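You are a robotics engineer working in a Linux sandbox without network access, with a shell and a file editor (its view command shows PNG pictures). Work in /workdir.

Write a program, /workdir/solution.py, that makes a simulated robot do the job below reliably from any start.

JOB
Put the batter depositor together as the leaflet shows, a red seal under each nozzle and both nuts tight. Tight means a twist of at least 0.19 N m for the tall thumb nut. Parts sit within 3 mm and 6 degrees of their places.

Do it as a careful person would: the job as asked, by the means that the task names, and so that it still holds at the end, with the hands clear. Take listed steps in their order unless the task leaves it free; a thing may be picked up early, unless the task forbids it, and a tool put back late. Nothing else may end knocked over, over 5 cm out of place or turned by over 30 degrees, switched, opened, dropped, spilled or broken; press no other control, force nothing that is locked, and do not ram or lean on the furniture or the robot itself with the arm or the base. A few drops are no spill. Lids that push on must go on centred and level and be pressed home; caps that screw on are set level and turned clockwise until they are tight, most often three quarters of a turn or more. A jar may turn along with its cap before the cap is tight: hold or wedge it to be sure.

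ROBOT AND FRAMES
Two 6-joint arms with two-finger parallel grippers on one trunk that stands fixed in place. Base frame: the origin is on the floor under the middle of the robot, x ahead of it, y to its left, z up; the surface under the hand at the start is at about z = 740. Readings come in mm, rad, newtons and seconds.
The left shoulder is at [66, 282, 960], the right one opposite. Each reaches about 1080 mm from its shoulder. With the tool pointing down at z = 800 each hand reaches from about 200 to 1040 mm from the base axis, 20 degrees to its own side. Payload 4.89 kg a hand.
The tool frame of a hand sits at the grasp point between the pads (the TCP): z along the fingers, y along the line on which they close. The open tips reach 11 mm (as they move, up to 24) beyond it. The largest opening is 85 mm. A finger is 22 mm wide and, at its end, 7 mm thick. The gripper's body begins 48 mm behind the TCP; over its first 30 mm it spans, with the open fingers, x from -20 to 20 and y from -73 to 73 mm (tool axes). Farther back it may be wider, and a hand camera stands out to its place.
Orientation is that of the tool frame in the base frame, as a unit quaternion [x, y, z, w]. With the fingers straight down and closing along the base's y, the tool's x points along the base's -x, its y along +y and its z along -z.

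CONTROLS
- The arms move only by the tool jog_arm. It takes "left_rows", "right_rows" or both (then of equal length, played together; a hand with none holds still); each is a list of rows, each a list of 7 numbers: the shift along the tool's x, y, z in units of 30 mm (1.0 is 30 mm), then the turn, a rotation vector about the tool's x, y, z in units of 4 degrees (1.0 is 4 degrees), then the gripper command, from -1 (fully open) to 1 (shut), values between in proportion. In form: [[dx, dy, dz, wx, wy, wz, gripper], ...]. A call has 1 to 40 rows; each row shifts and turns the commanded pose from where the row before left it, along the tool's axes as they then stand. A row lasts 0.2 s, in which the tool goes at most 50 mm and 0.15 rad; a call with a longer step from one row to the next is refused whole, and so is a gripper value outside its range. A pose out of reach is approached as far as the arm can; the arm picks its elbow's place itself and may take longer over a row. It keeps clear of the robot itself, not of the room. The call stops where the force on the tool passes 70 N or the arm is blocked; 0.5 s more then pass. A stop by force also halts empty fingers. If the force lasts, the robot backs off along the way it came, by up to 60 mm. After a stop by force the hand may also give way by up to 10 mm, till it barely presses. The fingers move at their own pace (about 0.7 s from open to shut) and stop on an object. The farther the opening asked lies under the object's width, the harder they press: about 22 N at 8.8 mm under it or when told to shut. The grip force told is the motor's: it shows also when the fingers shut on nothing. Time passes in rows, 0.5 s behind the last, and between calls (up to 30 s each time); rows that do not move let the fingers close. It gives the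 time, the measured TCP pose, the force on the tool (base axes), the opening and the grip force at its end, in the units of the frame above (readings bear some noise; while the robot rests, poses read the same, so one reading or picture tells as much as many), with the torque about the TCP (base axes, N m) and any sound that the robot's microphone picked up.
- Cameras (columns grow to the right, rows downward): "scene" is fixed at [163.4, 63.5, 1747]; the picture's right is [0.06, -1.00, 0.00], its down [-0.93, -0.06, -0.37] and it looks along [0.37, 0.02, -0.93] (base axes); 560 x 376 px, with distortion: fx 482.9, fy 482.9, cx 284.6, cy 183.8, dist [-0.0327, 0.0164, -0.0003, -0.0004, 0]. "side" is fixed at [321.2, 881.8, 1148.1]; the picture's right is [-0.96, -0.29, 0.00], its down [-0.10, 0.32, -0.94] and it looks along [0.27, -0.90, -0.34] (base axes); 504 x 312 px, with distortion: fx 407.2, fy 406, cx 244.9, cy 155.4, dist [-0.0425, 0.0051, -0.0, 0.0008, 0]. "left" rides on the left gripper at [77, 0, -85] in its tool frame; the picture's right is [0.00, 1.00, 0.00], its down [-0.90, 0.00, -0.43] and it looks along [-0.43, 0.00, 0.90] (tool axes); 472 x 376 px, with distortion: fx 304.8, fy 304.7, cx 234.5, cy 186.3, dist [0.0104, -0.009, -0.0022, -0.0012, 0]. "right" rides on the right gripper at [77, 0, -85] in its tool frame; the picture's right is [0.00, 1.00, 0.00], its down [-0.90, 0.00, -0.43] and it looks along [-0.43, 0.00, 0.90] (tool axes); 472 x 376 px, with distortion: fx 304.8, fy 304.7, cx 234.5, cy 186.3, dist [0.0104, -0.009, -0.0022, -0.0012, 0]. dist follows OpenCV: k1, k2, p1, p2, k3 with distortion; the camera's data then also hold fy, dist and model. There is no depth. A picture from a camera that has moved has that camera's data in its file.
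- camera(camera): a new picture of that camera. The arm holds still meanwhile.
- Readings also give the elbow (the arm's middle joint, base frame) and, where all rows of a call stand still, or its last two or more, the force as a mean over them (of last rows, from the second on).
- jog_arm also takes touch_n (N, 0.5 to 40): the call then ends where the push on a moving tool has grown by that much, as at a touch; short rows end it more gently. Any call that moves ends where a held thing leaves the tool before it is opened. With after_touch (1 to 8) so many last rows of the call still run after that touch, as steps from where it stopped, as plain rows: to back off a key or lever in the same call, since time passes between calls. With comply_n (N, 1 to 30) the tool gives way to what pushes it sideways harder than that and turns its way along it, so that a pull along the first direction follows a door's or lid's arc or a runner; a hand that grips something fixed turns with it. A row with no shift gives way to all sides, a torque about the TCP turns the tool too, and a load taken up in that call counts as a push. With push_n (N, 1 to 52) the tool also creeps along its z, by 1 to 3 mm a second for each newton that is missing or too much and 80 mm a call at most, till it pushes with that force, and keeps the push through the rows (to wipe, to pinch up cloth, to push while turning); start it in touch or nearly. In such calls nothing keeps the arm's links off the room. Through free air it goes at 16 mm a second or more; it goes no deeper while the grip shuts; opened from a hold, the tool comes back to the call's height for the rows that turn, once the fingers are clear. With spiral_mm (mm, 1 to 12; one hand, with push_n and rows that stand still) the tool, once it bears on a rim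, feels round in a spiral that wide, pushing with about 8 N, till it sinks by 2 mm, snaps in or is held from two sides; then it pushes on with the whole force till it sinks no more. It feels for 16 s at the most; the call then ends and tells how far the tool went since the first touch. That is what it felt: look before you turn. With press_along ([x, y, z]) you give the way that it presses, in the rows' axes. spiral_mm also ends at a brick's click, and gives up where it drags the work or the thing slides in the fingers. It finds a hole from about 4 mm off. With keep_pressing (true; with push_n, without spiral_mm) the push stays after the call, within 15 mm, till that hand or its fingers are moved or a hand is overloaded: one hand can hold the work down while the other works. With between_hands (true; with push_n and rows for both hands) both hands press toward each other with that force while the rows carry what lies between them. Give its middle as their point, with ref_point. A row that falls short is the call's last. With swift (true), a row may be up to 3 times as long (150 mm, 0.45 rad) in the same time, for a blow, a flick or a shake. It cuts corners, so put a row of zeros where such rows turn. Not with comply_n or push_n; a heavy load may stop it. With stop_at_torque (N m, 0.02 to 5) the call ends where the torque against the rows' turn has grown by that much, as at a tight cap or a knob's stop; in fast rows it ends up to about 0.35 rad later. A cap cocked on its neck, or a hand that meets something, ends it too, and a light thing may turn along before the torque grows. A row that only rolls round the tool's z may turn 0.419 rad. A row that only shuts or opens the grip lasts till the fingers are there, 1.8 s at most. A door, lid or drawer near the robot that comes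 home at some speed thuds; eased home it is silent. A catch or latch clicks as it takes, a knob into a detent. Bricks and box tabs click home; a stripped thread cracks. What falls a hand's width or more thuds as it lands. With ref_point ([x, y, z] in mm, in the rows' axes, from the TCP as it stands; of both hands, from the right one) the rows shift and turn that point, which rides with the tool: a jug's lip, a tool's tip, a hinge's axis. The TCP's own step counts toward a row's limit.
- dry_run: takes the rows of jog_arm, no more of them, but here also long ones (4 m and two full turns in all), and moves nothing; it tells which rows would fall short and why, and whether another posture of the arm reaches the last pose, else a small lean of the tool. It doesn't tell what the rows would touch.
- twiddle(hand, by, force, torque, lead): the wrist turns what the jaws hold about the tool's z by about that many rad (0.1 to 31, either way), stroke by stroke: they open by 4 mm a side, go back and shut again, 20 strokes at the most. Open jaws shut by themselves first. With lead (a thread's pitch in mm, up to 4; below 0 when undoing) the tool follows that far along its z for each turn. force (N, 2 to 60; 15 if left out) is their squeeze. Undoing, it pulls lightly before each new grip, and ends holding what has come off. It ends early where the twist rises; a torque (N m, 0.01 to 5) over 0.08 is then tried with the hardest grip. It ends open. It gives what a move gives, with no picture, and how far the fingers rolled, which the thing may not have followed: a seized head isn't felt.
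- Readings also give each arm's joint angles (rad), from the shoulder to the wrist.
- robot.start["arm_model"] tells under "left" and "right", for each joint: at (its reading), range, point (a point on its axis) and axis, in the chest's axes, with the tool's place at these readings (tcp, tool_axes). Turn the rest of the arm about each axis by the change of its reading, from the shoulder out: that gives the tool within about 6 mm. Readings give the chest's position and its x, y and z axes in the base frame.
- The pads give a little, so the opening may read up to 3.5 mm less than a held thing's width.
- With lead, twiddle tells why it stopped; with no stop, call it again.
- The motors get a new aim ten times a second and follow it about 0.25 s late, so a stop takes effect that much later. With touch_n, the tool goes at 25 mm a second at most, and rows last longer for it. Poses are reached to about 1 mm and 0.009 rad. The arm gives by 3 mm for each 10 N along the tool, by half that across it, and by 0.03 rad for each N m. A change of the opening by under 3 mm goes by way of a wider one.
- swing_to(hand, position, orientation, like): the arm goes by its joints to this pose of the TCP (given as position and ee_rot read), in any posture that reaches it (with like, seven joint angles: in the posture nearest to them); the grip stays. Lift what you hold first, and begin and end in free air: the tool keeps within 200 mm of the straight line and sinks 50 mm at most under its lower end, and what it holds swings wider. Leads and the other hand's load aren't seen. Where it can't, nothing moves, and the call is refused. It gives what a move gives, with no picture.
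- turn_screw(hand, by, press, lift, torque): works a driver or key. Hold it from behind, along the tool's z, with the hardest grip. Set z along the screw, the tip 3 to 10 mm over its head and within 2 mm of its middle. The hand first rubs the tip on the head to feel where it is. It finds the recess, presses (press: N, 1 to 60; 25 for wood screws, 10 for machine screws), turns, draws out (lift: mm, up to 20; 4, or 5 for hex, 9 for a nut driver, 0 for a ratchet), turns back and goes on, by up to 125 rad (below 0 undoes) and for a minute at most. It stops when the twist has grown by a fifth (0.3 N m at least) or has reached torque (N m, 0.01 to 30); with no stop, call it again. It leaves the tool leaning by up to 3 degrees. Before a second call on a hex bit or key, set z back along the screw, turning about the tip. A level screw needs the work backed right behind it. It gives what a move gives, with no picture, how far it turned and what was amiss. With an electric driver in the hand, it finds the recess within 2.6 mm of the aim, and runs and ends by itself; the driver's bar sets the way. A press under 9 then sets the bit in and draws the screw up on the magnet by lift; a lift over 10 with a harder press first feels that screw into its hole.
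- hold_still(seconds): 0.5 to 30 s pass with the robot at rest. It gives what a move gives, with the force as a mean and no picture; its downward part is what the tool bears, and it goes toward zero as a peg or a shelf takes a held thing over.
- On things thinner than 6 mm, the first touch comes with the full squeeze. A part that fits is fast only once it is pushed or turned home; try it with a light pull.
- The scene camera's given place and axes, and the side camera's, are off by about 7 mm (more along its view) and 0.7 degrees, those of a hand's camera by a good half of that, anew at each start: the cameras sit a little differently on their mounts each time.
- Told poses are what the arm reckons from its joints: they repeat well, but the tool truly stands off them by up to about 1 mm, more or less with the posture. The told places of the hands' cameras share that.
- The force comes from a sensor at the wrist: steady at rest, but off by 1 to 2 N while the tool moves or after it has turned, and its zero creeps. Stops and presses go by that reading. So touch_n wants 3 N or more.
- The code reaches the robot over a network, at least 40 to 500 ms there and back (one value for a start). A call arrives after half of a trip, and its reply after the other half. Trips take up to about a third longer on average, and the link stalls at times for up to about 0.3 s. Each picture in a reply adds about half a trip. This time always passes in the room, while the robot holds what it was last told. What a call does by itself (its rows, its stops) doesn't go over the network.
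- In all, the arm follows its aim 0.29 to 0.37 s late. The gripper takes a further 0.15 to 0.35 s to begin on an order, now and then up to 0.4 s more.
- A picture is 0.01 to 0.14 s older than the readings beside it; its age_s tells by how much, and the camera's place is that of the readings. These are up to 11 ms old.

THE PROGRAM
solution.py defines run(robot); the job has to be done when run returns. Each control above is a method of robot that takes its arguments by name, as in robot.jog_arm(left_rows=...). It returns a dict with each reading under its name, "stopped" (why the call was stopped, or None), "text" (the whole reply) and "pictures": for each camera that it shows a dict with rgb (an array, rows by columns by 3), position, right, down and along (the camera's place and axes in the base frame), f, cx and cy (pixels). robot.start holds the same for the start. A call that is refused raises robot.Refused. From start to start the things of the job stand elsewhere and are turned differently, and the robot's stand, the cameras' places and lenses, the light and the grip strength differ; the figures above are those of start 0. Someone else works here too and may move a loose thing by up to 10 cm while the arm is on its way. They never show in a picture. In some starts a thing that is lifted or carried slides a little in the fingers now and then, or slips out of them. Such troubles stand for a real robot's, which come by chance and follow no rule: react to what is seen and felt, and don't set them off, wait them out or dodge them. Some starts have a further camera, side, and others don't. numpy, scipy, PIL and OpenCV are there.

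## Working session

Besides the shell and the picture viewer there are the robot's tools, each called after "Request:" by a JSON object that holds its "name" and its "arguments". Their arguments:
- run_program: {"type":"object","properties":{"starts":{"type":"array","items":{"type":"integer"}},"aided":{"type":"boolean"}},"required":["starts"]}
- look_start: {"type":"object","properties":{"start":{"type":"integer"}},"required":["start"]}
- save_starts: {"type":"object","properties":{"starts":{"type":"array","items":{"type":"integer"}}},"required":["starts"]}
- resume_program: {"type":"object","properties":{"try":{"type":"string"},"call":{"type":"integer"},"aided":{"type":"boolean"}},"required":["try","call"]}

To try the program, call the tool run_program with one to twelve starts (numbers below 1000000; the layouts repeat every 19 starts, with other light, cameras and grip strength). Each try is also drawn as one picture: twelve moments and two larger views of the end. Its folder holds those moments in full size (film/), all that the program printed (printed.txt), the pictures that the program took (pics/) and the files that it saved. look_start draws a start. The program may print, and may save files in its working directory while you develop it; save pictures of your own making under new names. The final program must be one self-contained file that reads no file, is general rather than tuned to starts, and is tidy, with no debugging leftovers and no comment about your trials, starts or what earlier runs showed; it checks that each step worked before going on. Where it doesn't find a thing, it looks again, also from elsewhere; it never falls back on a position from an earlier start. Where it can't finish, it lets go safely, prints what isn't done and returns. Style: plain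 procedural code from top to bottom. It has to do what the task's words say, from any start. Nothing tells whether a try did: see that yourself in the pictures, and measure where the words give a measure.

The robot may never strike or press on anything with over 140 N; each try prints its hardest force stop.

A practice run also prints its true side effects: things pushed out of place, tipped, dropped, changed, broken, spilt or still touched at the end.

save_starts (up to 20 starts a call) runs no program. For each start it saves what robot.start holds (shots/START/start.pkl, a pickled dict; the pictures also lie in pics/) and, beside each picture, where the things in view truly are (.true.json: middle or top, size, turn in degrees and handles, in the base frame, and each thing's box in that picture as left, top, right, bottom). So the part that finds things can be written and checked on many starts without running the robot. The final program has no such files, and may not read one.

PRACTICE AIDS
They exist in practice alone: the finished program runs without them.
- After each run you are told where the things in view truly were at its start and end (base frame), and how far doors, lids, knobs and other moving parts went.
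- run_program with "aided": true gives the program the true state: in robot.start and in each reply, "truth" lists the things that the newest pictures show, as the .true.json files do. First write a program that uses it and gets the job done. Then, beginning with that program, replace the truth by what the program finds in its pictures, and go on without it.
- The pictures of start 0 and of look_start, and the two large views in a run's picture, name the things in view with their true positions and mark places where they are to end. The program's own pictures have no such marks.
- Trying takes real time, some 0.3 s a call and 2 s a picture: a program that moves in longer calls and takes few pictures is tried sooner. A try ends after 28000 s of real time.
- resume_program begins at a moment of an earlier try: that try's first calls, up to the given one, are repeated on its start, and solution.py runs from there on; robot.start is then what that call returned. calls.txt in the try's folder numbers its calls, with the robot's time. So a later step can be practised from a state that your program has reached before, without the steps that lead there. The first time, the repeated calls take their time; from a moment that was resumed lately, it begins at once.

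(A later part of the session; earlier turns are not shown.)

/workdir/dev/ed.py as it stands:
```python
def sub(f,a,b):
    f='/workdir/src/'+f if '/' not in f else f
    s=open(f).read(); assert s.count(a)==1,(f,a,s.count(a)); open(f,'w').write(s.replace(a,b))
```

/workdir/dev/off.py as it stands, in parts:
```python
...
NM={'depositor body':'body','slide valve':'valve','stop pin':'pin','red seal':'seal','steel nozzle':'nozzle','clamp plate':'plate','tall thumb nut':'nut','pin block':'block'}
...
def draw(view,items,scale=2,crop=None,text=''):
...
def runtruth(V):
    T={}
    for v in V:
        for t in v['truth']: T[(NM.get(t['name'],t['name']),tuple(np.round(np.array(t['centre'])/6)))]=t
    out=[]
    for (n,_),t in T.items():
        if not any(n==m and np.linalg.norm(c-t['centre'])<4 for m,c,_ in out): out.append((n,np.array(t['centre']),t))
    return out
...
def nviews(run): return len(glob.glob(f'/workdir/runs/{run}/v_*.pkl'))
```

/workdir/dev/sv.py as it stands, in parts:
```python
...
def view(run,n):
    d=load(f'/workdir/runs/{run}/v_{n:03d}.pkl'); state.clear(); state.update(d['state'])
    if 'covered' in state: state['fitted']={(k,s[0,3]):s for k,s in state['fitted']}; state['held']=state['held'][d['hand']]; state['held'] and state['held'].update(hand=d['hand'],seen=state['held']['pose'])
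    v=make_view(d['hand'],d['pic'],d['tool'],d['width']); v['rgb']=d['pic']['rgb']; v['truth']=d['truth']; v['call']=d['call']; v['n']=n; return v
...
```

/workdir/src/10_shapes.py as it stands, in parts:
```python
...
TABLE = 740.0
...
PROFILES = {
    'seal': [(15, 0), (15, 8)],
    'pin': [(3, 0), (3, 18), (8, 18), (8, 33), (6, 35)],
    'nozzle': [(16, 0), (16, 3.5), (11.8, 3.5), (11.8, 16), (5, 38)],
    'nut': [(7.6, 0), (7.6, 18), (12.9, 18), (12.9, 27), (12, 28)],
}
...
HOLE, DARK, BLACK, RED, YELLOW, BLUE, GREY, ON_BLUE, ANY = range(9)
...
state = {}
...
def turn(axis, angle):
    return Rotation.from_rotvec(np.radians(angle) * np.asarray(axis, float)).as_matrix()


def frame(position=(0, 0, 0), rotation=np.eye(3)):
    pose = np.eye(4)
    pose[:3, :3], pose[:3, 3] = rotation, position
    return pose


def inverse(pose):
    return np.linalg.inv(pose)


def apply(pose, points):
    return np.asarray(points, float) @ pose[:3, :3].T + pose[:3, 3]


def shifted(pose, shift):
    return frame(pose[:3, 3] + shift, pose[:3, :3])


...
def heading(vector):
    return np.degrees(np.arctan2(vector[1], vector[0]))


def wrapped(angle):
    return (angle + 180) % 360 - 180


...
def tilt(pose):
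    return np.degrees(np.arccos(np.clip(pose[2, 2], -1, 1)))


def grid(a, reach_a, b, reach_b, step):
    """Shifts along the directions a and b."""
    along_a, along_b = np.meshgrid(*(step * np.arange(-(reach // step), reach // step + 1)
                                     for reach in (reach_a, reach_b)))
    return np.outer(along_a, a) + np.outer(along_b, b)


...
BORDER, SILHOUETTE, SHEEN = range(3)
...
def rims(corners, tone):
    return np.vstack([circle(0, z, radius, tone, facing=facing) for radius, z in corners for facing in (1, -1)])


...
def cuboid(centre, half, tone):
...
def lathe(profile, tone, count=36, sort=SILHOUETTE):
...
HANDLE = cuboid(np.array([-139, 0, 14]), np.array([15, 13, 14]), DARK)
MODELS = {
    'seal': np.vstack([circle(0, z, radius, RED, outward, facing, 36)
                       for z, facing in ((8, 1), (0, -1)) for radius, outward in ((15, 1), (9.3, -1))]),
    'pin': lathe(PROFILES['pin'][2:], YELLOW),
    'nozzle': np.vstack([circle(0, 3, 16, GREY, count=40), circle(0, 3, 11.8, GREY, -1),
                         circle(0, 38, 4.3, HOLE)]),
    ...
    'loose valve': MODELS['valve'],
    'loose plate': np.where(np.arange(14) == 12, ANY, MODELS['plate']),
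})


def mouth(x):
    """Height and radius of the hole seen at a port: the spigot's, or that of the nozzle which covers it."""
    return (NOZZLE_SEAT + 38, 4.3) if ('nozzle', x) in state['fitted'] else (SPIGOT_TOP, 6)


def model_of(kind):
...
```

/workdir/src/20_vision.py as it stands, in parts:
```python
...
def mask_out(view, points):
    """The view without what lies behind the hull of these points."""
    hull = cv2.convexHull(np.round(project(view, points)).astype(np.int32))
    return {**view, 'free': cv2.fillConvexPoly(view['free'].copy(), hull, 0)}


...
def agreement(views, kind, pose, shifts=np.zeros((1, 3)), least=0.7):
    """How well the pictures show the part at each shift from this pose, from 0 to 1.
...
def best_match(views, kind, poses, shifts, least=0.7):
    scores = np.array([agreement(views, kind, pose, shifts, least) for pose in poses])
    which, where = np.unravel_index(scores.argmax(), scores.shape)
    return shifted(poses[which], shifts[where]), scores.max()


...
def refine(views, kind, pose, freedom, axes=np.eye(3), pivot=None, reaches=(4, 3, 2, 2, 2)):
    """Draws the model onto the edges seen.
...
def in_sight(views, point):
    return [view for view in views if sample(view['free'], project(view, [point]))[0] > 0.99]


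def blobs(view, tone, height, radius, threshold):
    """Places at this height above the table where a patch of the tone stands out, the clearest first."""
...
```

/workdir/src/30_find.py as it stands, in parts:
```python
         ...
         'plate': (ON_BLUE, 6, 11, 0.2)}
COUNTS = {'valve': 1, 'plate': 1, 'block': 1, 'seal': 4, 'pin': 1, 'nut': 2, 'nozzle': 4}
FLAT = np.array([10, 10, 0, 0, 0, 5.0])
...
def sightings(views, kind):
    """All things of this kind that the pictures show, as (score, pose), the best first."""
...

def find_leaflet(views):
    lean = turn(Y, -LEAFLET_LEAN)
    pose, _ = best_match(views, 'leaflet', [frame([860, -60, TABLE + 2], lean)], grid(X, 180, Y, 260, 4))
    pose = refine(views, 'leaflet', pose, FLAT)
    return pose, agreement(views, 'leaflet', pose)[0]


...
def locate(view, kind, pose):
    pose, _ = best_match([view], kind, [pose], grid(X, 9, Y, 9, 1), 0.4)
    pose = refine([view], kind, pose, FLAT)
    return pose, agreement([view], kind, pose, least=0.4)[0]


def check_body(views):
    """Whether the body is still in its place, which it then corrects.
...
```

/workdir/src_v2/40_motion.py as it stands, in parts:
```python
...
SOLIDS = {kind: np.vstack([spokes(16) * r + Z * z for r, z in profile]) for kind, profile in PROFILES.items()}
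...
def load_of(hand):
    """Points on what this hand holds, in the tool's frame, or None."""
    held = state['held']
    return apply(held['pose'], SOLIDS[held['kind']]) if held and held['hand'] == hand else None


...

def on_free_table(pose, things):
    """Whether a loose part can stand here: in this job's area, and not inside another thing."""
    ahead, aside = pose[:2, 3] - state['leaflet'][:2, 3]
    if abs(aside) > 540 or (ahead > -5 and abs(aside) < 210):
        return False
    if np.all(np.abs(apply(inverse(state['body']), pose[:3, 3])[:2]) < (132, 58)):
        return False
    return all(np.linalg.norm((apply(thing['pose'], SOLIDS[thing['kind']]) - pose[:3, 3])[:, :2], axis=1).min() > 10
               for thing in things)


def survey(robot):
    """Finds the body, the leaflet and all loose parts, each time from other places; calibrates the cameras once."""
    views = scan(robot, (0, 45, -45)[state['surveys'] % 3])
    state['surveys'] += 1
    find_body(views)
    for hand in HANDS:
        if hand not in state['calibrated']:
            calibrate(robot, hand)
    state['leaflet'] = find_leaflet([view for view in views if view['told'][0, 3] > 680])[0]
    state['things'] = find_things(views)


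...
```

```bash
cd /workdir; ls dev; cat dev/build.sh; cat dev/footer.py; cat dev/off.py; cat dev/sv.py; cat dev/t12.py; cat dev/t13.py; cat dev/t14.py
```

```text
a.png
b.png
base.py
build.sh
cal0.pkl
ed.py
footer.py
geo.py
m0.png
m1.png
m2.png
m3.png
mont.py
o1
o2
off.py
st_1.pkl
st_10.pkl
st_11.pkl
st_12.pkl
st_15.pkl
st_16.pkl
st_17.pkl
st_18.pkl
st_2.pkl
st_3.pkl
st_5.pkl
st_8.pkl
summ.py
sv.py
t1.py
t10.py
t11.py
t12.py
t13.py
t14.py
t15.py
t2.py
t3.py
t4.py
t5.py
t6.py
t7.py
t8.py
t9.py
tile.py
trace.py
x1.py
x2.py
x3.py
x4.py
x5.py
x6.py
#!/bin/bash
cd /workdir
cat src/[0-9]*.py > solution.py
if [ "$1" = dev ]; then cat $2 dev/trace.py dev/footer.py >> solution.py; fi
python3 -c "import solution"


# ======================= development tracing (not part of the final program)
import pickle as _pk, time as _tm, traceback as _tb
_L = {'f': None, 'n': 0, 'calls': 0, 'truth': {}, 'depth': 0}
def _fmt(a):
    if isinstance(a, np.ndarray) and a.shape == (4, 4):
        R = a[:3, :3]
        s = 1 if R[2, 2] > 0 else -1
        return '<%.1f %.1f %.1f y%.1f z(%.1f %.1f)%s>' % (*a[:3, 3], heading(s * R[:, 0]), *np.degrees(np.arcsin(np.clip(R[:2, 2], -1, 1))), '' if s > 0 else 'v')
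    if isinstance(a, np.ndarray): return str(np.round(a, 1).tolist()) if a.size < 8 else 'arr%s' % (a.shape,)
    if isinstance(a, dict):
        if 'told' in a: return 'v%d' % a.get('n', -1)
        if 'kind' in a: return a['kind'] + _fmt(a['pose'])
        return 'dict'
    if isinstance(a, (list, tuple)): return '[' + ' '.join(_fmt(x) for x in a[:15]) + ']'
    if isinstance(a, (float, np.floating)): return '%.2f' % a
    if isinstance(a, _Proxy): return ''
    return str(a)
def mark(*a):
    _L['f'].write('%s#%d %s\n' % (' ' * _L['depth'], _L['calls'], ' '.join(_fmt(x) for x in a))); _L['f'].flush()
_STD = ('clock', 'left_', 'right_', 'chest', 'left joints', 'right joints', 'truth')
class _Proxy:
    def __init__(s, r): s.r = r; s.start = r.start; s.Refused = r.Refused
    def __getattr__(s, name):
        def f(**kw):
            rep = getattr(s.r, name)(**kw); _L['calls'] += 1
            if name == 'camera':
                _L['pic'] = rep['pictures'][kw['camera']]; _L['tr'] = rep.get('truth')
                for t in rep.get('truth') or []:
                    key = (t['name'], tuple(t['centre']), t['tilt'])
                    if key not in _L['truth']:
                        _L['truth'][key] = 1
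                        if _L['n'] >= 12: mark('TRUTH', t['name'], np.array(t['centre']), t['yaw'], 'tilt', t['tilt'])
            else:
                if name == 'twiddle' and not _L.get('tw'): _L['tw'] = 1; mark('KEYS', str({k: v for k, v in rep.items() if not k.startswith(_STD) and k != 'text'}))
                h = kw.get('hand') or ('left' if 'left_rows' in kw else 'right')
                extra = [l for l in rep['text'].split('\n') if not l.startswith(_STD)]
                opt = {k: v for k, v in kw.items() if not k.endswith('rows') and k not in ('hand', 'press_along')}
                if h + '_position' in rep:
                    mark('~' if not (opt or extra) else '+', name if name != 'jog_arm' else '', h[0], len(kw.get(h + '_rows', [])), str(opt or ''), frame(rep[h + '_position'], Rotation.from_quat(rep[h + '_ee_rot']).as_matrix()), 'F', str(rep[h + '_force']), 'T', str(rep[h + '_wrist_torque']), 'w', str(rep[h + '_width']), str(rep[h + '_finger_force']), 't', str(rep['clock']), ' | '.join(extra).replace('the force on the tool changed by as much as was asked', 'TOUCH').split('; the commanded')[0])
            return rep
        return f
_look = look
def look(robot, hand):
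    v = _look(robot, hand); v['n'] = _L['n']; _L['n'] += 1
    st = {k: x for k, x in state.items() if k != 'readings'}
    _pk.dump({'hand': hand, 'pic': _L['pic'], 'tool': v['tool'], 'width': opening(hand), 'state': st, 'truth': _L['tr'], 'call': _L['calls']}, open('v_%03d.pkl' % v['n'], 'wb'))
    return v
def _trace(name, enter):
    g = globals()[name]
    def f(*a, **kw):
        if enter: mark('>', name, *a, *kw.values()); _L['depth'] += 1
        try:
            r = g(*a, **kw)
        except Exception as e:
            mark('!', name, repr(e)); raise
        finally:
            _L['depth'] -= enter
        if not enter: mark(name, *a, *kw.values(), '->', r)
        elif r is not None: mark('<', name, r)
        return r
    globals()[name] = f
for _n in TRACE_IN.split():
    if _n in globals(): _trace(_n, 1)
for _n in TRACE_OUT.split():
    if _n in globals(): _trace(_n, 0)
_run = run
def run(robot):
    _L['f'] = open('log.txt', 'w')
    try:
        (globals().get('experiment') or _run)(_Proxy(robot))
    except Exception:
        mark(_tb.format_exc()); print(_tb.format_exc()[-600:])
    mark('cpu', _tm.process_time())
import glob, json, pickle, sys, time
src=''.join(open(f).read() for f in sorted(glob.glob('/workdir/src/[0-9]*.py')))
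exec(compile(src,'sol','exec'))
np.set_printoptions(suppress=True, precision=2, linewidth=200)
from geo import load, cat
NM={'depositor body':'body','slide valve':'valve','stop pin':'pin','red seal':'seal','steel nozzle':'nozzle','clamp plate':'plate','tall thumb nut':'nut','pin block':'block'}
def truth(s):
    T={}
    for f in glob.glob(f'/workdir/shots/{s}/pics/*.true.json'):
        for t in json.load(open(f))['things']: T[(NM.get(t['name'],t['name']),tuple(t['centre']))]=t
    return [(n,np.array(c),t['yaw']) for (n,c),t in T.items()]
def reset():
    state.clear(); state.update(mount={h:np.eye(4) for h in HANDS},calibrated={},wood={h:[] for h in HANDS},fitted={})
def oldview(f,h):
    d=load(f);S=d['S']
    v=make_view(h,d['pic'],frame(S[h+'_position'],Rotation.from_quat(S[h+'_ee_rot']).as_matrix()),S[h+'_width']); v['rgb']=d['pic']['rgb']; return v
def draw(view,items,scale=2,crop=None,text=''):
    im=cv2.resize(view['rgb'][...,::-1],None,fx=scale,fy=scale,interpolation=cv2.INTER_CUBIC)
    for c in cv2.findContours((view['free']<.5).astype(np.uint8),cv2.RETR_LIST,cv2.CHAIN_APPROX_SIMPLE)[0]: cv2.polylines(im,[((c+.5)*scale).astype(np.int32)],True,(120,60,0))
    Q=[]
    for kind,pose in items:
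        q=(project(view,outline(view,kind,pose)[0])+.5)*scale-.5;Q+=list(q)
        for x,y in q.round().astype(int): cv2.rectangle(im,(x,y),(x+(scale>2),y+(scale>2)),(0,255,0),-1)
    if crop:
        c=np.mean(Q,0) if Q else (0,0); im=cv2.getRectSubPix(im,(crop,crop),(round(c[0])-.5,round(c[1])-.5))
    im=im[::-1,::-1].copy()
    cv2.putText(im,text,(3,12),0,0.42,(0,0,0),3);cv2.putText(im,text,(3,12),0,0.42,(0,255,255))
    return im
def runtruth(V):
    T={}
    for v in V:
        for t in v['truth']: T[(NM.get(t['name'],t['name']),tuple(np.round(np.array(t['centre'])/6)))]=t
    out=[]
    for (n,_),t in T.items():
        if not any(n==m and np.linalg.norm(c-t['centre'])<4 for m,c,_ in out): out.append((n,np.array(t['centre']),t))
    return out
def crop(v,c,size=100,scale=2,items=(),text=''):
    p=project(v,np.array([c],float))[0].round()
    im=cv2.resize(cv2.getRectSubPix(v['rgb'][...,::-1].copy(),(size,size),(p[0]-.5,p[1]-.5)),None,fx=scale,fy=scale,interpolation=cv2.INTER_CUBIC)
    for kind,pose in items:
        for x,y in ((project(v,outline(v,kind,pose)[0])-p+size/2+.5)*scale-.5).round().astype(int): cv2.rectangle(im,(x,y),(x,y),(0,255,0),-1)
    im=im[::-1,::-1].copy(); cv2.putText(im,text,(3,12),0,0.42,(0,0,0),3); cv2.putText(im,text,(3,12),0,.42,(0,255,255)); return im
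def nviews(run): return len(glob.glob(f'/workdir/runs/{run}/v_*.pkl'))
from off import *
def view(run,n):
    d=load(f'/workdir/runs/{run}/v_{n:03d}.pkl'); state.clear(); state.update(d['state'])
    if 'covered' in state: state['fitted']={(k,s[0,3]):s for k,s in state['fitted']}; state['held']=state['held'][d['hand']]; state['held'] and state['held'].update(hand=d['hand'],seen=state['held']['pose'])
    v=make_view(d['hand'],d['pic'],d['tool'],d['width']); v['rgb']=d['pic']['rgb']; v['truth']=d['truth']; v['call']=d['call']; v['n']=n; return v
if __name__=='__main__':
    run=sys.argv[1]; cols=int(sys.argv[2]); sc=float(sys.argv[3]); I=[]
    for n in map(int,sys.argv[4:]):
        v=view(run,n); h=state['held']
        I.append(draw(v,[(h['kind'],v['tool']@h['pose'])] if h else [],sc,text='v%d #%d'%(n,v['call'])))
    cv2.imwrite('/workdir/dev/a.png',cat(I,cols))
from sv import *
RT={'seal':(0,90),'pin':(0,90,180),'nozzle':(0,109),'nut':(0,74,90,180)}
MID={'seal':4,'pin':26,'nozzle':12,'nut':18}
LM={'seal': (RED, 12, 12, 0.12), 'pin': (YELLOW, 8, 9, 0.25), 'nozzle': (GREY, 12, 16, 0.03),'nut': (DARK, 12, 14, 0.3)}
CZ={'seal':4,'pin':17.5,'nozzle':19,'nut':14}
def rest(kind,a):
    p=frame(rotation=turn(Y,a))@frame(-MID[kind]*Z); return shifted(p,-Z*apply(p,SOLIDS[kind])[:,2].min())
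for run,off in [(r.split(':')[0],int(r.split(':')[1])) for r in sys.argv[1:]]:
    N=nviews(run)-off; V=[view(run,n) for n in range(N-12,N)]; T=runtruth(V); print('==',run)
    for kind in RT:
        t0=time.time(); P=np.vstack([blobs(v,*LM[kind]) for v in V])*[1,1,0]+TABLE*Z
        P=np.array([p for p in P if on_free_table(frame(p),[])]).reshape(-1,3); C=[]
        D=np.linalg.norm(P[:,None]-P,axis=2)<14
        for row in D[np.argsort(-D.sum(1))]:
            c=P[row].mean(0)
            if row.sum()>=2 and all(np.linalg.norm(c-o)>16 for o in C): C.append(c)
        R=[]
        for c in C:
            near=sorted(in_sight(V,c),key=lambda v:np.linalg.norm(v['told'][:3,3]-c))[:5]; r=[]
            for a in RT[kind]:
                p,s=best_match(near,'loose '+kind,[frame(c,turn(Z,y))@rest(kind,a) for y in (range(0,360,20) if a%180 else (0,))],grid(X,10,Y,10,2))
                p=refine(near,'loose '+kind,p,np.array([3,3,1,0,0,10.])); r.append((agreement(near,'loose '+kind,p)[0],a,p))
            r.sort(key=lambda x:-x[0]); R.append(r)
        R.sort(key=lambda r:-r[0][0]); out=''
        def tt(p): 
            d,t=min([(np.linalg.norm(c-apply(p,CZ[kind]*Z)),t['tilt']) for n,c,t in T if n==kind]); return f"T{t}e{d:.0f}" if d<20 else 'X'
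        for r in R[:COUNTS[kind]+2]: out+=f" {r[0][1]}:{r[0][0]:.2f}/{r[1][1]}:{r[1][0]:.2f}[{tt(r[0][2])}]"
        print(f"{kind} n{len(C)} t{time.time()-t0:.0f}",out,'| old',' '.join(f"{s:.2f}[{tt(p)}]" for s,p in [x for x in sightings(V,kind) if on_free_table(x[1],[])][:COUNTS[kind]+1] if not tt(p).startswith('T0') ))
exec(open('t12.py').read().split('for run,off')[0])
I=[];kind='nozzle'
MODELS['a nozzle']=np.vstack([lathe(PROFILES['nozzle'],GREY,72,SHEEN)])
MODELS['b nozzle']=np.vstack([lathe(PROFILES['nozzle'],GREY,36,SHEEN),rims([(9.6,0),(4.2,38)],HOLE)])
m=lathe(PROFILES['nozzle'],GREY,72,SHEEN); side=m[np.abs(m[:,5])>0.5]
MODELS['c nozzle']=np.vstack([side,side,MODELS['b nozzle']])
MODELS['d nozzle']=np.vstack([side,side,lathe(PROFILES['nozzle'],ANY),rims([(9.6,0),(4.2,38)],HOLE)])
for run,off in [(r.split(':')[0],int(r.split(':')[1])) for r in sys.argv[2:]]:
    N=nviews(run)-off; V=[view(run,n) for n in range(N-12,N)]; T=runtruth(V)
    for n,c,t in T:
        if n==kind and t['tilt']>100:
          near=sorted(in_sight(V,c),key=lambda v:np.linalg.norm(v['told'][:3,3]-c))[:5]
          for M in 'abcd':
            M+=' nozzle'
            p,s=best_match(near,M,[frame([*c[:2],TABLE],turn(Z,y))@rest(kind,109) for y in range(0,360,10)],grid(X,10,Y,10,1))
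            p=refine(near,M,p,np.array([3,3,1,0,0,10.]))
            print(M[0],'%.2f e%.1f y%4.0f'%(agreement(near,M,p)[0],np.linalg.norm(apply(p,19*Z)-c),heading(p[:3,2])),end='  ')
            if M[0]==sys.argv[1]:
              for v in (near[0],near[-1]): I+=[crop(v,c,48,4,[(M,p)],'%s %.2f'%(run[-2:],agreement([v],M,p)[0]))]
          print(run)
cv2.imwrite('a.png',cat(I[:18],6))
from sv import *
import re
CZ={'seal':(0,0,4),'pin':(0,0,17.5),'nozzle':(0,0,19),'nut':(0,0,14),'plate':(0,0,4),'valve':(-1,0,14)}
def new(view,model,lat=0.15):
    held = state['held']
    pose, axes = view['tool'] @ held['pose'], view['tool'][:3, :3]
    pivot = apply(view['tool'], 18 * Z)
    slides = grid(X, 0, Z, 14, 0.5)
    options = []
    for angle in np.arange(-3, 4) * (5 if held['kind'] in PROFILES else 2):
        turned = frame(pivot, turn(axes[:, 1], angle)) @ frame(-pivot) @ pose
        scores = agreement([view], model, turned, slides, 0.3) - 0.006*np.abs(slides[:,2]) - 0.015 * abs(angle)
        options.append((scores.max(), shifted(turned, slides[scores.argmax()])))
    b=max(options, key=lambda option: option[0])
    seen = refine([view], model, b[1], np.array([lat, 0.3, 1.5, 0, .5, 0]), axes, pivot,reaches=(2,2,2))
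    return seen,b[0]
R={}
for d in sorted(glob.glob('/workdir/runs/01[56]_*')):
    for n in re.findall(r'seen_in_hand v(\d+)',open(d+'/log.txt').read()):
        v=view(d.split('/')[-1],int(n)); h=state['held']; k=h['kind']; p=v['tool']@h['pose']; c=apply(p,CZ[k])
        T=[t for t in v['truth'] if NM.get(t['name'])==k]; t=min(T,key=lambda t:np.linalg.norm(t['centre']-c)); e=(t['centre']-c)[2]+state['calibrated'][h['hand']]-TABLE
        s,sc=new(v,'loose '+k); m=apply(s,CZ[k])-c
        R.setdefault(k,[]).append((e,m[2],*(m@v['tool'][:3,:2]),angle_between(s,p),sc,int(d.split('start')[1]),int(n)))
for k,r in R.items():
    r=np.array(r); d=r[:,1]-r[:,0]; print(k,len(r),'true z mean %.1f sd %.1f | seen mean %.1f sd %.1f | err sd %.1f max %.1f'%(np.median(r[:,0]),r[:,0].std(),np.median(r[:,1]),r[:,1].std(),d.std(),np.abs(d).max()),'ang max %.1f'%r[:,4].max(),'score',np.percentile(r[:,5],[0,50]))
    print(r[(np.abs(r[:,0])>1.8)|(np.abs(r[:,1])>1.8)].round(1))
```

```bash
cd /workdir/dev; cat t15.py; cat trace.py; cat x5.py x6.py; cat summ.py; cat ed.py; nproc; free -g; ls ../runs | tail -40; du -sh ../runs
```

```text
from sv import *
import re
R={};I=[]
FR={'valve': [3, 0.5, 0.3, 0, 0, 0], 'plate': [0.5, 0.5, 3, 1, 1, 0.3]}
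for d in sorted(glob.glob('/workdir/runs/01[56]_*')):
    txt=open(d+'/log.txt').read(); run=d.split('/')[-1]
    for vs,k,x,z in re.findall(r'measure_seat \[(.*?)\] (\w+) <(\S+) \S+ (\S+)',txt):
        if k not in ('pin','valve'): continue
        V=[view(run,int(n[1:])) for n in vs.split()]
        if len(V)>1: check_body(V)
        pose=state['body']@frame([float(x),0,float(z)]); m='handle' if k=='valve' else 'pin'
        f=refine(V,m,pose,np.array(FR.get(k,[.6,.6,1.5,0,0,0])),pose[:3,:3])
        R.setdefault((k,len(V)),[]).append([*(inverse(pose)@f)[:3,3],*[agreement([v],m,f,least=.4)[0] for v in V]])
        if run in('016_start26','016_start29'): I+=[crop(v,apply(pose,MODELS[m][:,:3].mean(0)),100 if len(V)==1 else 66,2 if len(V)==1 else 3,[(m,pose)])[:198,:198] for v in V]
for k,r in R.items(): print(k,len(r),'\n',np.percentile(r,[0,50,100],axis=0))
cv2.imwrite('a.png',cat(I,8))
TRACE_IN = 'survey pick lower_onto slide_valve_in push_valve_home turn_nut set_down take_stock inspect_body'
TRACE_OUT = 'solve_mount sight_seat locate seen_in_hand check_body measure_seat find_things'


TRIES = 4
def run_nut_down(robot, x): state['done'].add(('run down', x))
def tighten_nut(robot, x): state['done'].add(('tight', x))


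def scatter(robot, kinds):
    state.update(readings=dict(robot.start), mount={hand: np.eye(4) for hand in HANDS}, calibrated={},
                 wood={hand: [] for hand in HANDS}, asked={hand: 85 for hand in HANDS}, held=None, body=None,
                 leaflet=None, things=[], missed=[], fitted={}, done=set(), surveys=0, unsure=True)
    survey(robot)
    for kind in kinds:
        try:
            pick(robot, kind, seat_of(kind, 0))
        except RuntimeError:
            continue
        hand, w = state['held']['hand'], state['held']['width']
        top = within_reach(hand, shifted(tool(hand), Z * (TABLE + 150 - tool(hand)[2, 3])))
        way = unit((state['body'][:3, 3] - top[:3, 3]) * [1, 1, 0])
        try:
            move(robot, hand, top)
        except RuntimeError:
            pass
        state['held'] = None
        state['asked'][hand] = w + 20
        jog(robot, hand, [shifted(top, way * 14 * k) @ frame(rotation=turn([.5, .5, .7], 3 * k)) for k in range(1, 6)])


def experiment(robot):
    scatter(robot, 'valve plate pin seal seal nozzle nozzle nozzle nut nut'.split())
    mark('SCANS', _L['n'])
    scan(robot, 45)
    scan(robot, -45)
from off import *
import re
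CZ={'seal':(0,0,4),'pin':(0,0,17.5),'nozzle':(0,0,19),'nut':(0,0,14),'plate':(0,0,4),'valve':(-1,0,14)}
for run in sys.argv[1:]:
  for d in sorted(glob.glob(f'/workdir/runs/{run}')):
    print('=====',d.split('/')[-1]); out=''; goal=None
    for l in open(d+'/log.txt'):
        m=re.search(r'#(\d+) seen_in_hand v(\d+) -> <(\S+) (\S+) (\S+) \S+ z\((\S+)',l)
        if m:
            D=load(f'{d}/v_{int(m[2]):03d}.pkl'); h=D['state']['held']; p=D['tool']@h['pose']; c=apply(p,CZ[h['kind']])
            T=[t for t in D['truth'] or [] if NM.get(t['name'])==h['kind']]
            out+=f"\n#{m[1]} v{m[2]} {h['kind']} {h['hand'][0]}"+(f" p{skew(np.eye(4),h['pose']):.0f}" if skew(np.eye(4),h['pose'])>3 else '')
            if T:
                t=min(T,key=lambda t:np.linalg.norm(t['centre']-c)); e=(t['centre']-c)@D['tool'][:3,:3]
                out+=' e(%.0f %.0f %.0f t%d)'%(*e,t['tilt'])
            ch=np.array([float(m[k]) for k in (3,4,5)])-h['pose'][:3,3]
            if np.abs(ch).max()>0.11: out+=' SEEN(%.1f %.1f %.1f a%s)'%(*ch,m[6])
        m=re.search(r'sight_seat.*-> <(\S+) (\S+) (\S+)',l)
        if m: goal=np.array([float(m[k]) for k in (1,2,3)])
        if '> pick' in l or '> turn_nut' in l or '> push' in l or 'take_stock' in l: goal=None
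        m=re.search(r"\+  \w \d+ (\{.*?\}) <(\S+) (\S+) (\S+)",l)
        if m and goal is not None and h['kind']!='valve':
            q=np.array([float(m[k]) for k in (2,3,4)])-goal
            out+=(' S%.1f(%.1f)'%(q[2],np.hypot(*q[:2])) if 'spiral' in m[1] else ' W%.1f'%q[2] if 'push' in m[1] else ' T%.1f'%q[2])
        m=re.search(r'measure_seat \[(.*?)\] (\w+) .*-> \[(\S+) (\S+)\]',l)
        if m: out+=f" {'m' if ' ' not in m[1] else m[2][:3]}[{m[3][1:]} {float(m[4]):.1f}]"
        if ' ! ' in l: out+='\n'+l.strip()[:110]
        if 'twiddle' in l and 'KEYS' not in l:
            out+=' tw'+('!' if 'rose to' in l else '')
        if '> turn_nut' in l: out+='\nturn'
    print(out)
def sub(f,a,b):
    f='/workdir/src/'+f if '/' not in f else f
    s=open(f).read(); assert s.count(a)==1,(f,a,s.count(a)); open(f,'w').write(s.replace(a,b))
2
               total        used        free      shared  buff/cache   available
Mem:               3           0           3           0           0           3
Swap:              0           0           0
007_start12
007_start15
007_start16
007_start17
007_start18
007_start2
007_start3
007_start5
007_start8
008_start0
009_start0
010_start0
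011_start0
012_start0
013_start0
014_start0
015_start1
015_start12
015_start15
015_start9
016_start21
016_start22
016_start23
016_start24
016_start25
016_start26
016_start27
016_start29
016_start30
016_start32
016_start33
016_start35
017_start38
017_start39
017_start40
017_start41
017_start43
017_start44
017_start46
017_start51
2.3G	../runs
```

```bash
cd /workdir; grep -n -A22 "> fit  nut" runs/016_start26/log.txt | cut -c1-260 | head -70
```

```text
(no output)
```

```bash
cd /workdir/dev; cat > t16.py <<'E'
from sv import *
import re
MODELS['stud']=lathe([(3,94),(3,105),(2.3,106)],ON_BLUE,24)
I=[]
for d in sorted(glob.glob('/workdir/runs/01[3456]_*')):
    run=d.split('/')[-1]
    for n in re.findall(r'seen_in_hand v(\d+)',open(d+'/log.txt').read()):
        v=view(run,int(n)); h=state['held']
        if h['kind']!='nut': continue
        b=shifted(state['body'], Z * (state['calibrated'][v['hand']] - state['body'][2, 3]))
        x=110*np.sign(apply(inverse(b),v['tool'][:3,3])[0])
        w=mask_out(v, apply(v['tool'], load_of(h['hand'])))
        e=b@frame([x,0,0])
        p,s=locate(w,'stud',e)
        ok=check_body([w]); b2=state['body']
        T=[t for t in v['truth'] or [] if NM.get(t['name'])=='body']
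        tb=frame([*T[0]['centre'][:2],740],turn(Z,T[0]['yaw'])) if T else b
        if abs(wrapped(heading(tb[:3,0])-heading(b[:3,0])))>45: tb=tb@frame(rotation=turn(Z,90*round(wrapped(heading(b[:3,0])-heading(tb[:3,0]))/90)))
        print(run,n,x,h['hand'],'stud %.2f'%s,(inverse(e)@p)[:2,3],'mouths',ok,'%.2f'%agreement([w],'mouths',b2,least=.25)[0],(inverse(e)@b2@frame([x,0,0]))[:2,3],'true',(inverse(e)@tb@frame([x,0,0]))[:2,3], 'moved scores',[round(locate(w,'stud',e@frame(o))[1],2) for o in ([0,14,0],[0,-14,0],[14,0,0],[-14,0,0],[0,25,0])])
        I.append(draw(w,[('stud',p),('mouths',b2)],1))
cv2.imwrite('a.png',cat(I[-6:],3))
E
python3 t16.py
```

```text
015_start1 79 -110.0 right stud 0.85 [-2.09  0.26] mouths True 0.32 [ 0. -0.] true [-0.5  -1.44] moved scores [np.float64(0.29), np.float64(0.3), np.float64(0.43), np.float64(0.85), np.float64(0.3)]
015_start1 82 110.0 right stud 0.87 [-2.22 -0.94] mouths True 0.60 [-0.  0.] true [-0.5  -1.01] moved scores [np.float64(0.37), np.float64(0.55), np.float64(0.54), np.float64(0.81), np.float64(0.37)]
015_start12 79 -110.0 right stud 0.91 [-2.96  0.15] mouths True 0.17 [0. 0.] true [0.52 0.59] moved scores [np.float64(0.31), np.float64(0.31), np.float64(0.62), np.float64(0.91), np.float64(0.31)]
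015_start12 82 110.0 right stud 0.90 [-2.63 -0.53] mouths True 0.58 [0. 0.] true [0.52 0.24] moved scores [np.float64(0.33), np.float64(0.34), np.float64(0.52), np.float64(0.9), np.float64(0.33)]
015_start15 63 -110.0 right stud 0.91 [-1.64  0.37] mouths True 0.86 [-0.  0.] true [-0.68  0.43] moved scores [np.float64(0.31), np.float64(0.3), np.float64(0.32), np.float64(0.67), np.float64(0.3)]
015_start15 66 110.0 right stud 0.85 [-1.96 -0.01] mouths True 0.56 [0. 0.] true [-0.68 -0.23] moved scores [np.float64(0.38), np.float64(0.38), np.float64(0.52), np.float64(0.73), np.float64(0.38)]
015_start9 79 -110.0 right stud 0.71 [-1.89  0.41] mouths True 0.23 [ 0. -0.] true [0.16 0.42] moved scores [np.float64(0.31), np.float64(0.31), np.float64(0.39), np.float64(0.74), np.float64(0.31)]
015_start9 82 110.0 right stud 0.77 [-2.77  0.44] mouths True 0.98 [1.13 1.16] true [0.16 0.06] moved scores [np.float64(0.31), np.float64(0.3), np.float64(0.56), np.float64(0.76), np.float64(0.3)]
016_start25 80 -110.0 right stud 0.90 [-2.17 -0.44] mouths False 0.54 [0. 0.] true [-0.2  -1.87] moved scores [np.float64(0.31), np.float64(0.3), np.float64(0.51), np.float64(0.9), np.float64(0.31)]
016_start25 84 -110.0 right stud 0.92 [-1.7  -0.55] mouths False 0.38 [0. 0.] true [-0.2  -1.87] moved scores [np.float64(0.3), np.float64(0.3), np.float64(0.36), np.float64(0.92), np.float64(0.3)]
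016_start25 104 -110.0 right stud 0.90 [-1.99 -0.47] mouths False 0.24 [0. 0.] true [-0.2  -1.87] moved scores [np.float64(0.32), np.float64(0.32), np.float64(0.39), np.float64(0.91), np.float64(0.32)]
016_start26 80 -110.0 right stud 0.79 [-2.25  0.28] mouths True 0.68 [ 0. -0.] true [-0.06  0.71] moved scores [np.float64(0.28), np.float64(0.3), np.float64(0.37), np.float64(0.84), np.float64(0.28)]
016_start26 83 110.0 right stud 0.80 [-3.58 -0.33] mouths True 0.95 [-0.  0.] true [-0.07 -0.11] moved scores [np.float64(0.26), np.float64(0.28), np.float64(0.49), np.float64(0.67), np.float64(0.26)]
016_start27 84 -110.0 right stud 0.89 [-2.86  1.5 ] mouths True 0.56 [-1.32  1.2 ] true [0.11 1.01] moved scores [np.float64(0.3), np.float64(0.31), np.float64(0.51), np.float64(0.89), np.float64(0.3)]
016_start27 87 110.0 right stud 0.82 [-1.67  0.32] mouths True 0.81 [0. 0.] true [1.43 0.27] moved scores [np.float64(0.37), np.float64(0.37), np.float64(0.63), np.float64(0.62), np.float64(0.37)]
016_start29 64 -110.0 right stud 0.85 [-0.78  0.64] mouths True 0.82 [1.52 1.11] true [1.19 0.06] moved scores [np.float64(0.31), np.float64(0.31), np.float64(0.59), np.float64(0.84), np.float64(0.3)]
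016_start29 67 110.0 right stud 0.85 [-2.53  0.36] mouths True 0.93 [ 0. -0.] true [-0.33 -0.27] moved scores [np.float64(0.36), np.float64(0.37), np.float64(0.5), np.float64(0.85), np.float64(0.36)]
016_start32 80 -110.0 right stud 0.85 [-2.56  0.5 ] mouths True 0.24 [0. 0.] true [ 0.4  -0.63] moved scores [np.float64(0.29), np.float64(0.3), np.float64(0.48), np.float64(0.85), np.float64(0.3)]
016_start32 83 110.0 left stud 0.46 [1.29 1.78] mouths False 0.18 [ 0. -0.] true [0.39 0.74] moved scores [np.float64(0.38), np.float64(0.29), np.float64(0.41), np.float64(0.26), np.float64(0.31)]
016_start32 87 110.0 left stud 0.43 [1.45 2.33] mouths False 0.37 [ 0. -0.] true [0.39 0.74] moved scores [np.float64(0.31), np.float64(0.33), np.float64(0.41), np.float64(0.32), np.float64(0.31)]
016_start32 107 110.0 left stud 0.57 [2.57 1.89] mouths True 0.71 [ 0. -0.] true [0.39 0.74] moved scores [np.float64(0.37), np.float64(0.31), np.float64(0.33), np.float64(0.44), np.float64(0.32)]
016_start33 80 -110.0 right stud 0.88 [-1.27  0.31] mouths True 0.51 [-0.  0.] true [1.34 1.67] moved scores [np.float64(0.28), np.float64(0.32), np.float64(0.4), np.float64(0.88), np.float64(0.28)]
016_start35 64 -110.0 right stud 0.88 [-2.42  0.74] mouths True 0.30 [ 0. -0.] true [0.   0.74] moved scores [np.float64(0.29), np.float64(0.3), np.float64(0.4), np.float64(0.88), np.float64(0.29)]
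016_start35 67 110.0 right stud 0.86 [-3.5  -0.04] mouths True 0.97 [ 0. -0.] true [ 0.   -0.13] moved scores [np.float64(0.3), np.float64(0.3), np.float64(0.3), np.float64(0.86), np.float64(0.3)]
```

View /workdir/dev/a.png

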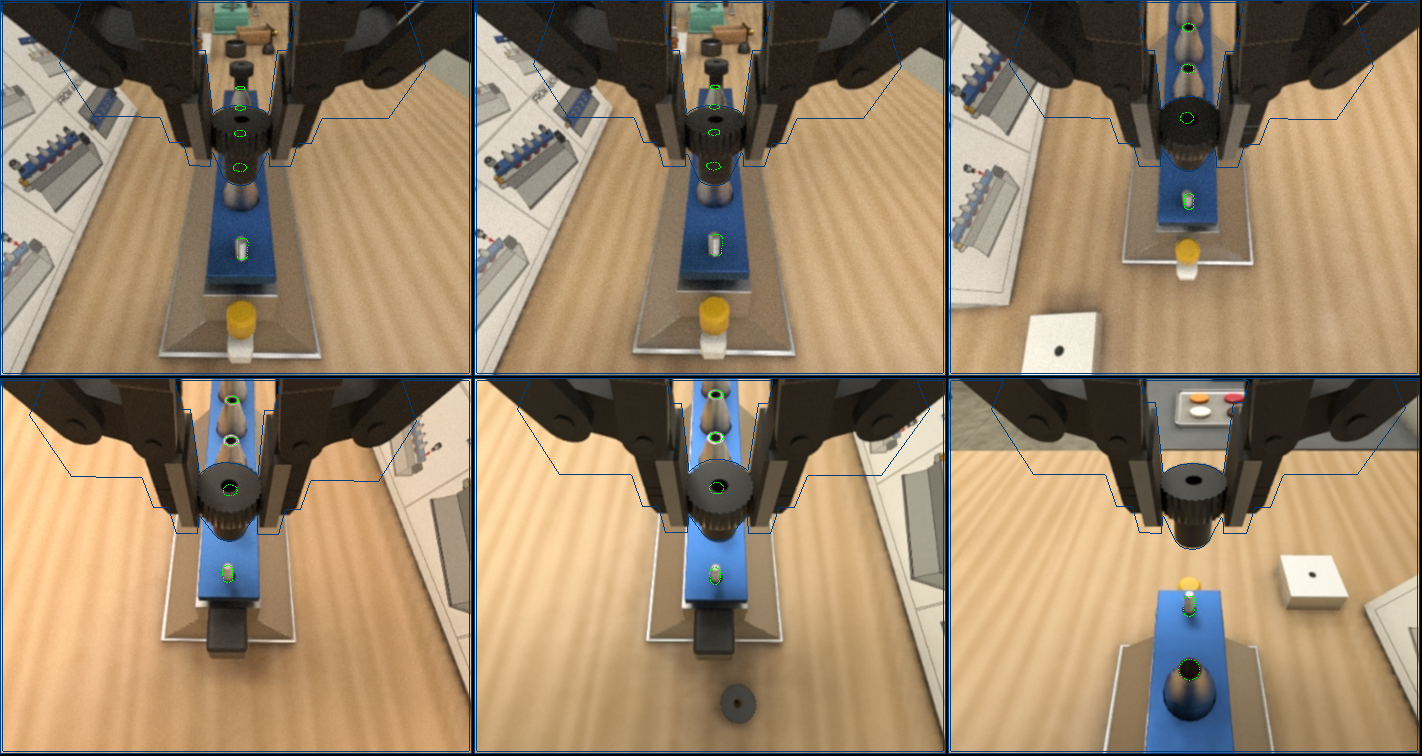

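```bash
cd /workdir; cp -r src src_v3; cd dev; cat > e1.py <<'E'
from ed import sub
sub('10_shapes.py',"""    'loose plate': np.where(np.arange(14) == 12, ANY, MODELS['plate']),
})
""","""    'loose plate': np.where(np.arange(14) == 12, ANY, MODELS['plate']),
})
FLANKS = np.array([row for row in lathe(PROFILES['nozzle'], GREY, 72, SHEEN) if abs(row[5]) > 0.5])
MODELS.update({'toppled ' + kind: MODELS['loose ' + kind] for kind in ('seal', 'pin', 'nut')})
MODELS.update({
    'toppled nozzle': np.vstack([FLANKS, FLANKS, lathe(PROFILES['nozzle'], ANY), rims([(9.6, 0), (4.2, 38)], HOLE)]),
    'toppled valve': np.vstack([HANDLE, HANDLE, HANDLE, cuboid(np.array([14, 0, 6]), np.array([138, 7, 6]), ANY)]),
})
""")
sub('30_find.py',"""def find_leaflet(views):""","""def toppled_sightings(views, kind):
    \"\"\"The same for parts that have fallen over.\"\"\"
    middle, axis, angles, mark = RESTS[kind]
    rests = [frame(rotation=turn(axis, angle)) @ frame(-np.array(middle)) for angle in angles]
    rests = [shifted(rest, -Z * apply(rest, SOLIDS[kind])[:, 2].min()) for rest in rests]
    places = np.vstack([blobs(view, *mark) for view in views]) * [1, 1, 0] + TABLE * Z
    groups = sorted((places[np.linalg.norm(places - place, axis=1) < 14] for place in places), key=len, reverse=True)
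    model, spots, found = 'toppled ' + kind, [], []
    for group in groups:
        spot = group.mean(axis=0)
        if len(group) < 2 or not on_free_table(spot) or any(np.linalg.norm(spot - other) < 16 for other in spots):
            continue
        spots.append(spot)
        near = sorted(in_sight(views, spot), key=lambda view: np.linalg.norm(view['told'][:3, 3] - spot))[:5]
        for rest in rests:
            poses = [frame(spot, turn(Z, yaw)) @ rest for yaw in range(0, 360, 20 if kind in PROFILES else 3)]
            pose, _ = best_match(near, model, poses, grid(X, 10, Y, 10, 2))
            pose = refine(near, model, pose, np.array([3, 3, 0, 0, 0, 10.0]))
            found.append((agreement(near, model, pose)[0], pose))
    return found


def find_leaflet(views):""")
sub('30_find.py',"""COUNTS = {""","""# A toppled part: the point of it that shows as a patch, the axis and angles at which it can lie, the patch.
RESTS = {'seal': ((0, 0, 4), Y, (90,), (RED, 12, 12, 0.12)), 'pin': ((0, 0, 26), Y, (90, 180), (YELLOW, 8, 9, 0.25)),
         'nozzle': ((0, 0, 12), Y, (109,), (GREY, 12, 16, 0.03)), 'nut': ((0, 0, 18), Y, (74, 90, 180), (DARK, 12, 14, 0.3)),
         'valve': ((-139, 0, 14), X, (90, 180, 270), (DARK, 18, 17, 0.3))}
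COUNTS = {""")
s=open('/workdir/src/40_motion.py').read()
a=s.index('def on_free_table'); b=s.index('def survey')
s=s[:a]+'''def on_free_table(point, things=()):
    """Whether a loose part can have its middle here: in this job's area, and not inside another thing."""
    for thing in [{'kind': kind, 'pose': state[kind]} for kind in ('body', 'leaflet')] + list(things):
        footprint = cv2.convexHull(apply(thing['pose'], SOLIDS[thing['kind']])[:, :2].astype(np.float32))
        if cv2.pointPolygonTest(footprint, point[:2].tolist(), True) > -4:
            return False
    return abs(point[1] - state['leaflet'][1, 3]) < 540


'''+s[b:]
open('/workdir/src/40_motion.py','w').write(s)
E
python3 e1.py; cat > t17.py <<'E'
from sv import *
CZ={'seal':(0,0,4),'pin':(0,0,17.5),'nozzle':(0,0,19),'nut':(0,0,14),'plate':(0,0,4),'valve':(-1,0,14)}
for run,off in [(r.split(':')[0],int(r.split(':')[1])) for r in sys.argv[2:]]:
    N=nviews(run)-off if off>=0 else 12
    if off<0:
        view(run,28); st=dict(state); V=[view(run,n) for n in range(12)]; state.update(st)
    else: V=[view(run,n) for n in range(N-12,N)]
    T=runtruth(V); print('==',run)
    for kind in sys.argv[1].split(','):
        t0=time.time(); A=sightings(V,kind); t1=time.time(); B=toppled_sightings(V,kind); t2=time.time()
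        def tt(p): 
            c=apply(p,CZ[kind]); d,t,n=min([(np.linalg.norm(q-c),t['tilt'],n) for n,q,t in T]); return (f"T{t}e{d:.0f}" if n==kind else n[:6]) if d<30 else 'X%d,%d'%tuple(c[:2])
        L=sorted([x for x in A+B if on_free_table(apply(x[1],CZ[kind]))],key=lambda x:-x[0])[:COUNTS[kind]*2+3]
        print(kind,[t['tilt'] for n,c,t in T if n==kind and c[2]<775],'t%.0f/%.0f'%(t1-t0,t2-t1),' '.join(f"{tilt(p):.0f}:{s:.2f}[{tt(p)}]" for s,p in L if s>.3))
E
(python3 t17.py valve,seal,pin,nut,nozzle 017_start38:0 017_start39:0 017_start40:0 017_start41:0 016_start23:4 016_start24:4 > o1 &  python3 t17.py valve,seal,pin,nut,nozzle 017_start43:0 017_start44:0 017_start46:0 017_start51:0 016_start33:4 >o2; wait); cat o1 o2
```

```text
Still running in the background as job /tmp/bash_jobs.1000/478bfe8d7f74 (pid 4185).
```

```bash
cd /workdir/dev; cat o1 o2; ps aux | grep t17 | head
```

```text
== 017_start43
valve [0] t1/125 0:0.97[T0e0] 0:0.70[X553,-232] 0:0.68[X638,-221] 180:0.64[T0e1] 90:0.60[T0e5]
seal [0, 0, 0, 180] t0/2 0:0.99[T180e1] 0:0.99[T0e0] 0:0.99[T0e1] 0:0.99[T0e1] 90:0.50[T0e15] 90:0.45[T0e14] 90:0.42[T180e14] 90:0.42[T0e13] 90:0.41[T0e14] 90:0.40[T180e13]
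pin [90] t0/1 90:0.80[T90e0] 0:0.73[X846,-581] 0:0.72[bronze] 0:0.63[T90e13] 180:0.61[T90e13]
nut [74, 180] t4/15 180:0.97[T180e0] 74:0.82[T74e1] 180:0.67[grindi] 0:0.65[T180e4] 0:0.65[X846,-585] 90:0.63[T74e1] 0:0.60[bronze]
nozzle [0, 109, 109, 109] t4/17 0:0.89[T0e1] 109:0.69[T109e1] 109:0.64[T109e0] 109:0.61[T109e0] 0:0.54[block] 0:0.52[X470,-14] 0:0.52[X484,0] 0:0.48[X607,133] 0:0.47[X839,-581] 0:0.47[bronze] 0:0.46[X627,136]
== 017_start44
valve [0] t1/94 0:0.97[T0e1] 180:0.75[T0e1] 0:0.73[X624,-187] 0:0.65[X622,-101] 90:0.58[T0e6]
seal [0, 180, 0, 0] t1/2 0:0.99[T180e1] 0:0.99[T0e0] 0:0.99[T0e1] 0:0.99[T0e1] 90:0.50[T180e14] 90:0.44[T0e15] 90:0.42[T0e14] 90:0.42[T0e14] 90:0.36[T0e14] 0:0.34[X1099,144]
pin [90] t0/1 90:0.66[T90e0] 0:0.58[T90e18] 180:0.56[T90e13] 0:0.36[T90e12]
nut [74, 180] t6/21 180:0.95[T180e1] 74:0.86[T74e1] 0:0.70[T180e5] 90:0.66[T74e1] 180:0.59[seal] 180:0.58[seal] 0:0.56[T74e7]
nozzle [0, 0, 0, 0] t7/22 0:0.93[T0e1] 0:0.91[T0e0] 0:0.89[T0e1] 0:0.89[T0e1] 0:0.53[X559,55] 0:0.52[X501,-155] 0:0.50[X530,-11] 0:0.49[plate] 0:0.49[nut] 0:0.48[X541,41] 0:0.46[plate]
== 017_start46
valve [90] t2/155 90:0.75[T90e3] 180:0.56[T90e7] 90:0.55[T90e4] 180:0.43[X712,-661] 0:0.40[plate]
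seal [0, 0, 0, 0] t1/1 0:0.99[T0e2] 0:0.99[T0e1] 0:0.99[T0e2] 0:0.99[T0e2] 90:0.55[T0e12] 90:0.54[T0e13] 90:0.44[T0e13] 0:0.42[X747,-694] 90:0.35[T0e13] 90:0.35[T0e13] 90:0.35[bronze]
pin [90] t0/1 0:0.73[X742,-683] 0:0.69[bronze] 0:0.65[T90e13] 90:0.64[T90e1] 180:0.53[T90e14]
nut [0, 0] t5/20 0:0.97[T0e1] 0:0.88[T0e1] 0:0.65[grindi] 180:0.64[grindi] 0:0.62[bronze] 180:0.60[T0e1] 74:0.57[grindi]
nozzle [0, 0, 0, 0] t5/23 0:0.95[T0e1] 0:0.95[T0e1] 0:0.87[T0e2] 0:0.77[T0e2] 0:0.54[block] 109:0.53[X239,-27] 0:0.50[X543,-29] 109:0.49[X239,69] 0:0.49[X741,-677] 0:0.48[plate] 109:0.47[X239,-168]
== 017_start51
valve [0] t2/172 0:0.96[T0e1] 180:0.75[T0e2] 0:0.66[X621,-43] 0:0.64[X610,-128] 90:0.61[T0e10]
seal [0, 0, 0, 0] t1/2 0:0.99[T0e1] 0:0.99[T0e1] 0:0.99[T0e1] 0:0.99[T0e1] 90:0.46[T0e13] 90:0.46[T0e13] 90:0.35[T0e13] 90:0.35[T0e14]
pin [180] t1/2 0:0.77[X796,-533] 0:0.76[bronze] 180:0.61[T180e1] 0:0.52[T180e1] 0:0.37[T180e11]
nut [74, 74] t5/22 74:0.82[T74e2] 74:0.81[T74e1] 90:0.68[T74e2] 0:0.67[T74e6] 0:0.64[grindi] 90:0.62[T74e2] 180:0.61[seal]
nozzle [0, 8, 109, 0] t7/24 0:0.90[T0e1] 0:0.77[T0e2] 0:0.63[T8e4] 0:0.62[bronze] 109:0.58[T109e2] 0:0.55[X383,192] 0:0.50[X598,165] 0:0.47[X614,-44] 0:0.47[X642,49] 0:0.46[X597,148] 0:0.46[X596,-166]
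== 016_start33
valve [] t1/33 90:0.50[X492,-539] 90:0.49[X487,-515] 180:0.31[X644,-350] 90:0.30[X688,-78] 90:0.30[X637,-350]
seal [] t0/0 0:0.30[bronze]
pin [] t1/1 0:0.74[bronze] 0:0.73[X792,-536] 0:0.34[X742,220]
nut [74] t6/7 74:0.76[T74e1] 0:0.73[X796,-537] 180:0.69[grindi] 0:0.69[bronze] 0:0.66[grindi] 90:0.66[T74e2] 74:0.61[grindi]
nozzle [] t5/14 0:0.58[block] 109:0.47[bronze] 0:0.46[X1155,-156] 109:0.46[bronze] 109:0.44[nut] 0:0.42[bronze] 0:0.41[bronze] 109:0.38[bronze] 0:0.37[grindi] 0:0.34[block] 0:0.34[X725,-85]
agent     4351  0.0  0.0   4320  2680 ?        S    04:41   0:00 grep t17
```

```bash
cd /workdir/dev; cat o1; python3 summ.py '01[56]_*' | grep -E "=====|plate" | cut -c1-170
```

```text
===== 015_start1
#241 v76 plate l e(-0 -0 0 t0) SEEN(-0.9 -0.9 -0.0 a-0.0) m[.64 0.9]
===== 015_start12
#242 v76 plate l e(-0 1 0 t0) m[.77 0.9]
===== 015_start15
#202 v60 plate l e(1 0 -0 t0) m[.70 1.4]
===== 015_start9
#250 v76 plate l e(-0 1 -0 t0) m[.59 0.3]
===== 016_start21
===== 016_start22
#217 v64 plate l e(1 -0 0 t1) T13.4 W3.7 W1.4 m[.62 3.1] pla[.71 3.6] pla[.68 3.6]
#266 ! pick RuntimeError('no loose plate is in sight') pla[.70 4.2]
#298 ! pick RuntimeError('no loose plate is in sight') pla[.68 3.7]
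#332 ! pick RuntimeError('no loose plate is in sight')
===== 016_start23
===== 016_start24
===== 016_start25
#250 v77 plate r e(-0 0 0 t0) T1.9 W0.4 m[.81 1.4]
===== 016_start26
#212 v61 plate l e(-0 -0 0 t0) T21.5 W4.0 W-0.1 m[.68 1.2]
===== 016_start27
#251 v81 plate l e(-0 -1 -0 t0) T1.7 W-0.1 m[.74 0.8]
===== 016_start29
#208 v61 plate l e(0 0 -0 t0) T4.1 W0.1 m[.68 0.3]
===== 016_start30
===== 016_start32
#252 v77 plate l e(-0 -0 -1 t0) T7.3 W0.4 m[.69 1.4]
===== 016_start33
#211 v61 plate l e(0 -0 2 t0) T3.4 W1.8 W1.7 m[.70 2.0]
===== 016_start35
#208 v61 plate l e(0 -0 0 t0) T-0.4 m[.75 1.1]
```

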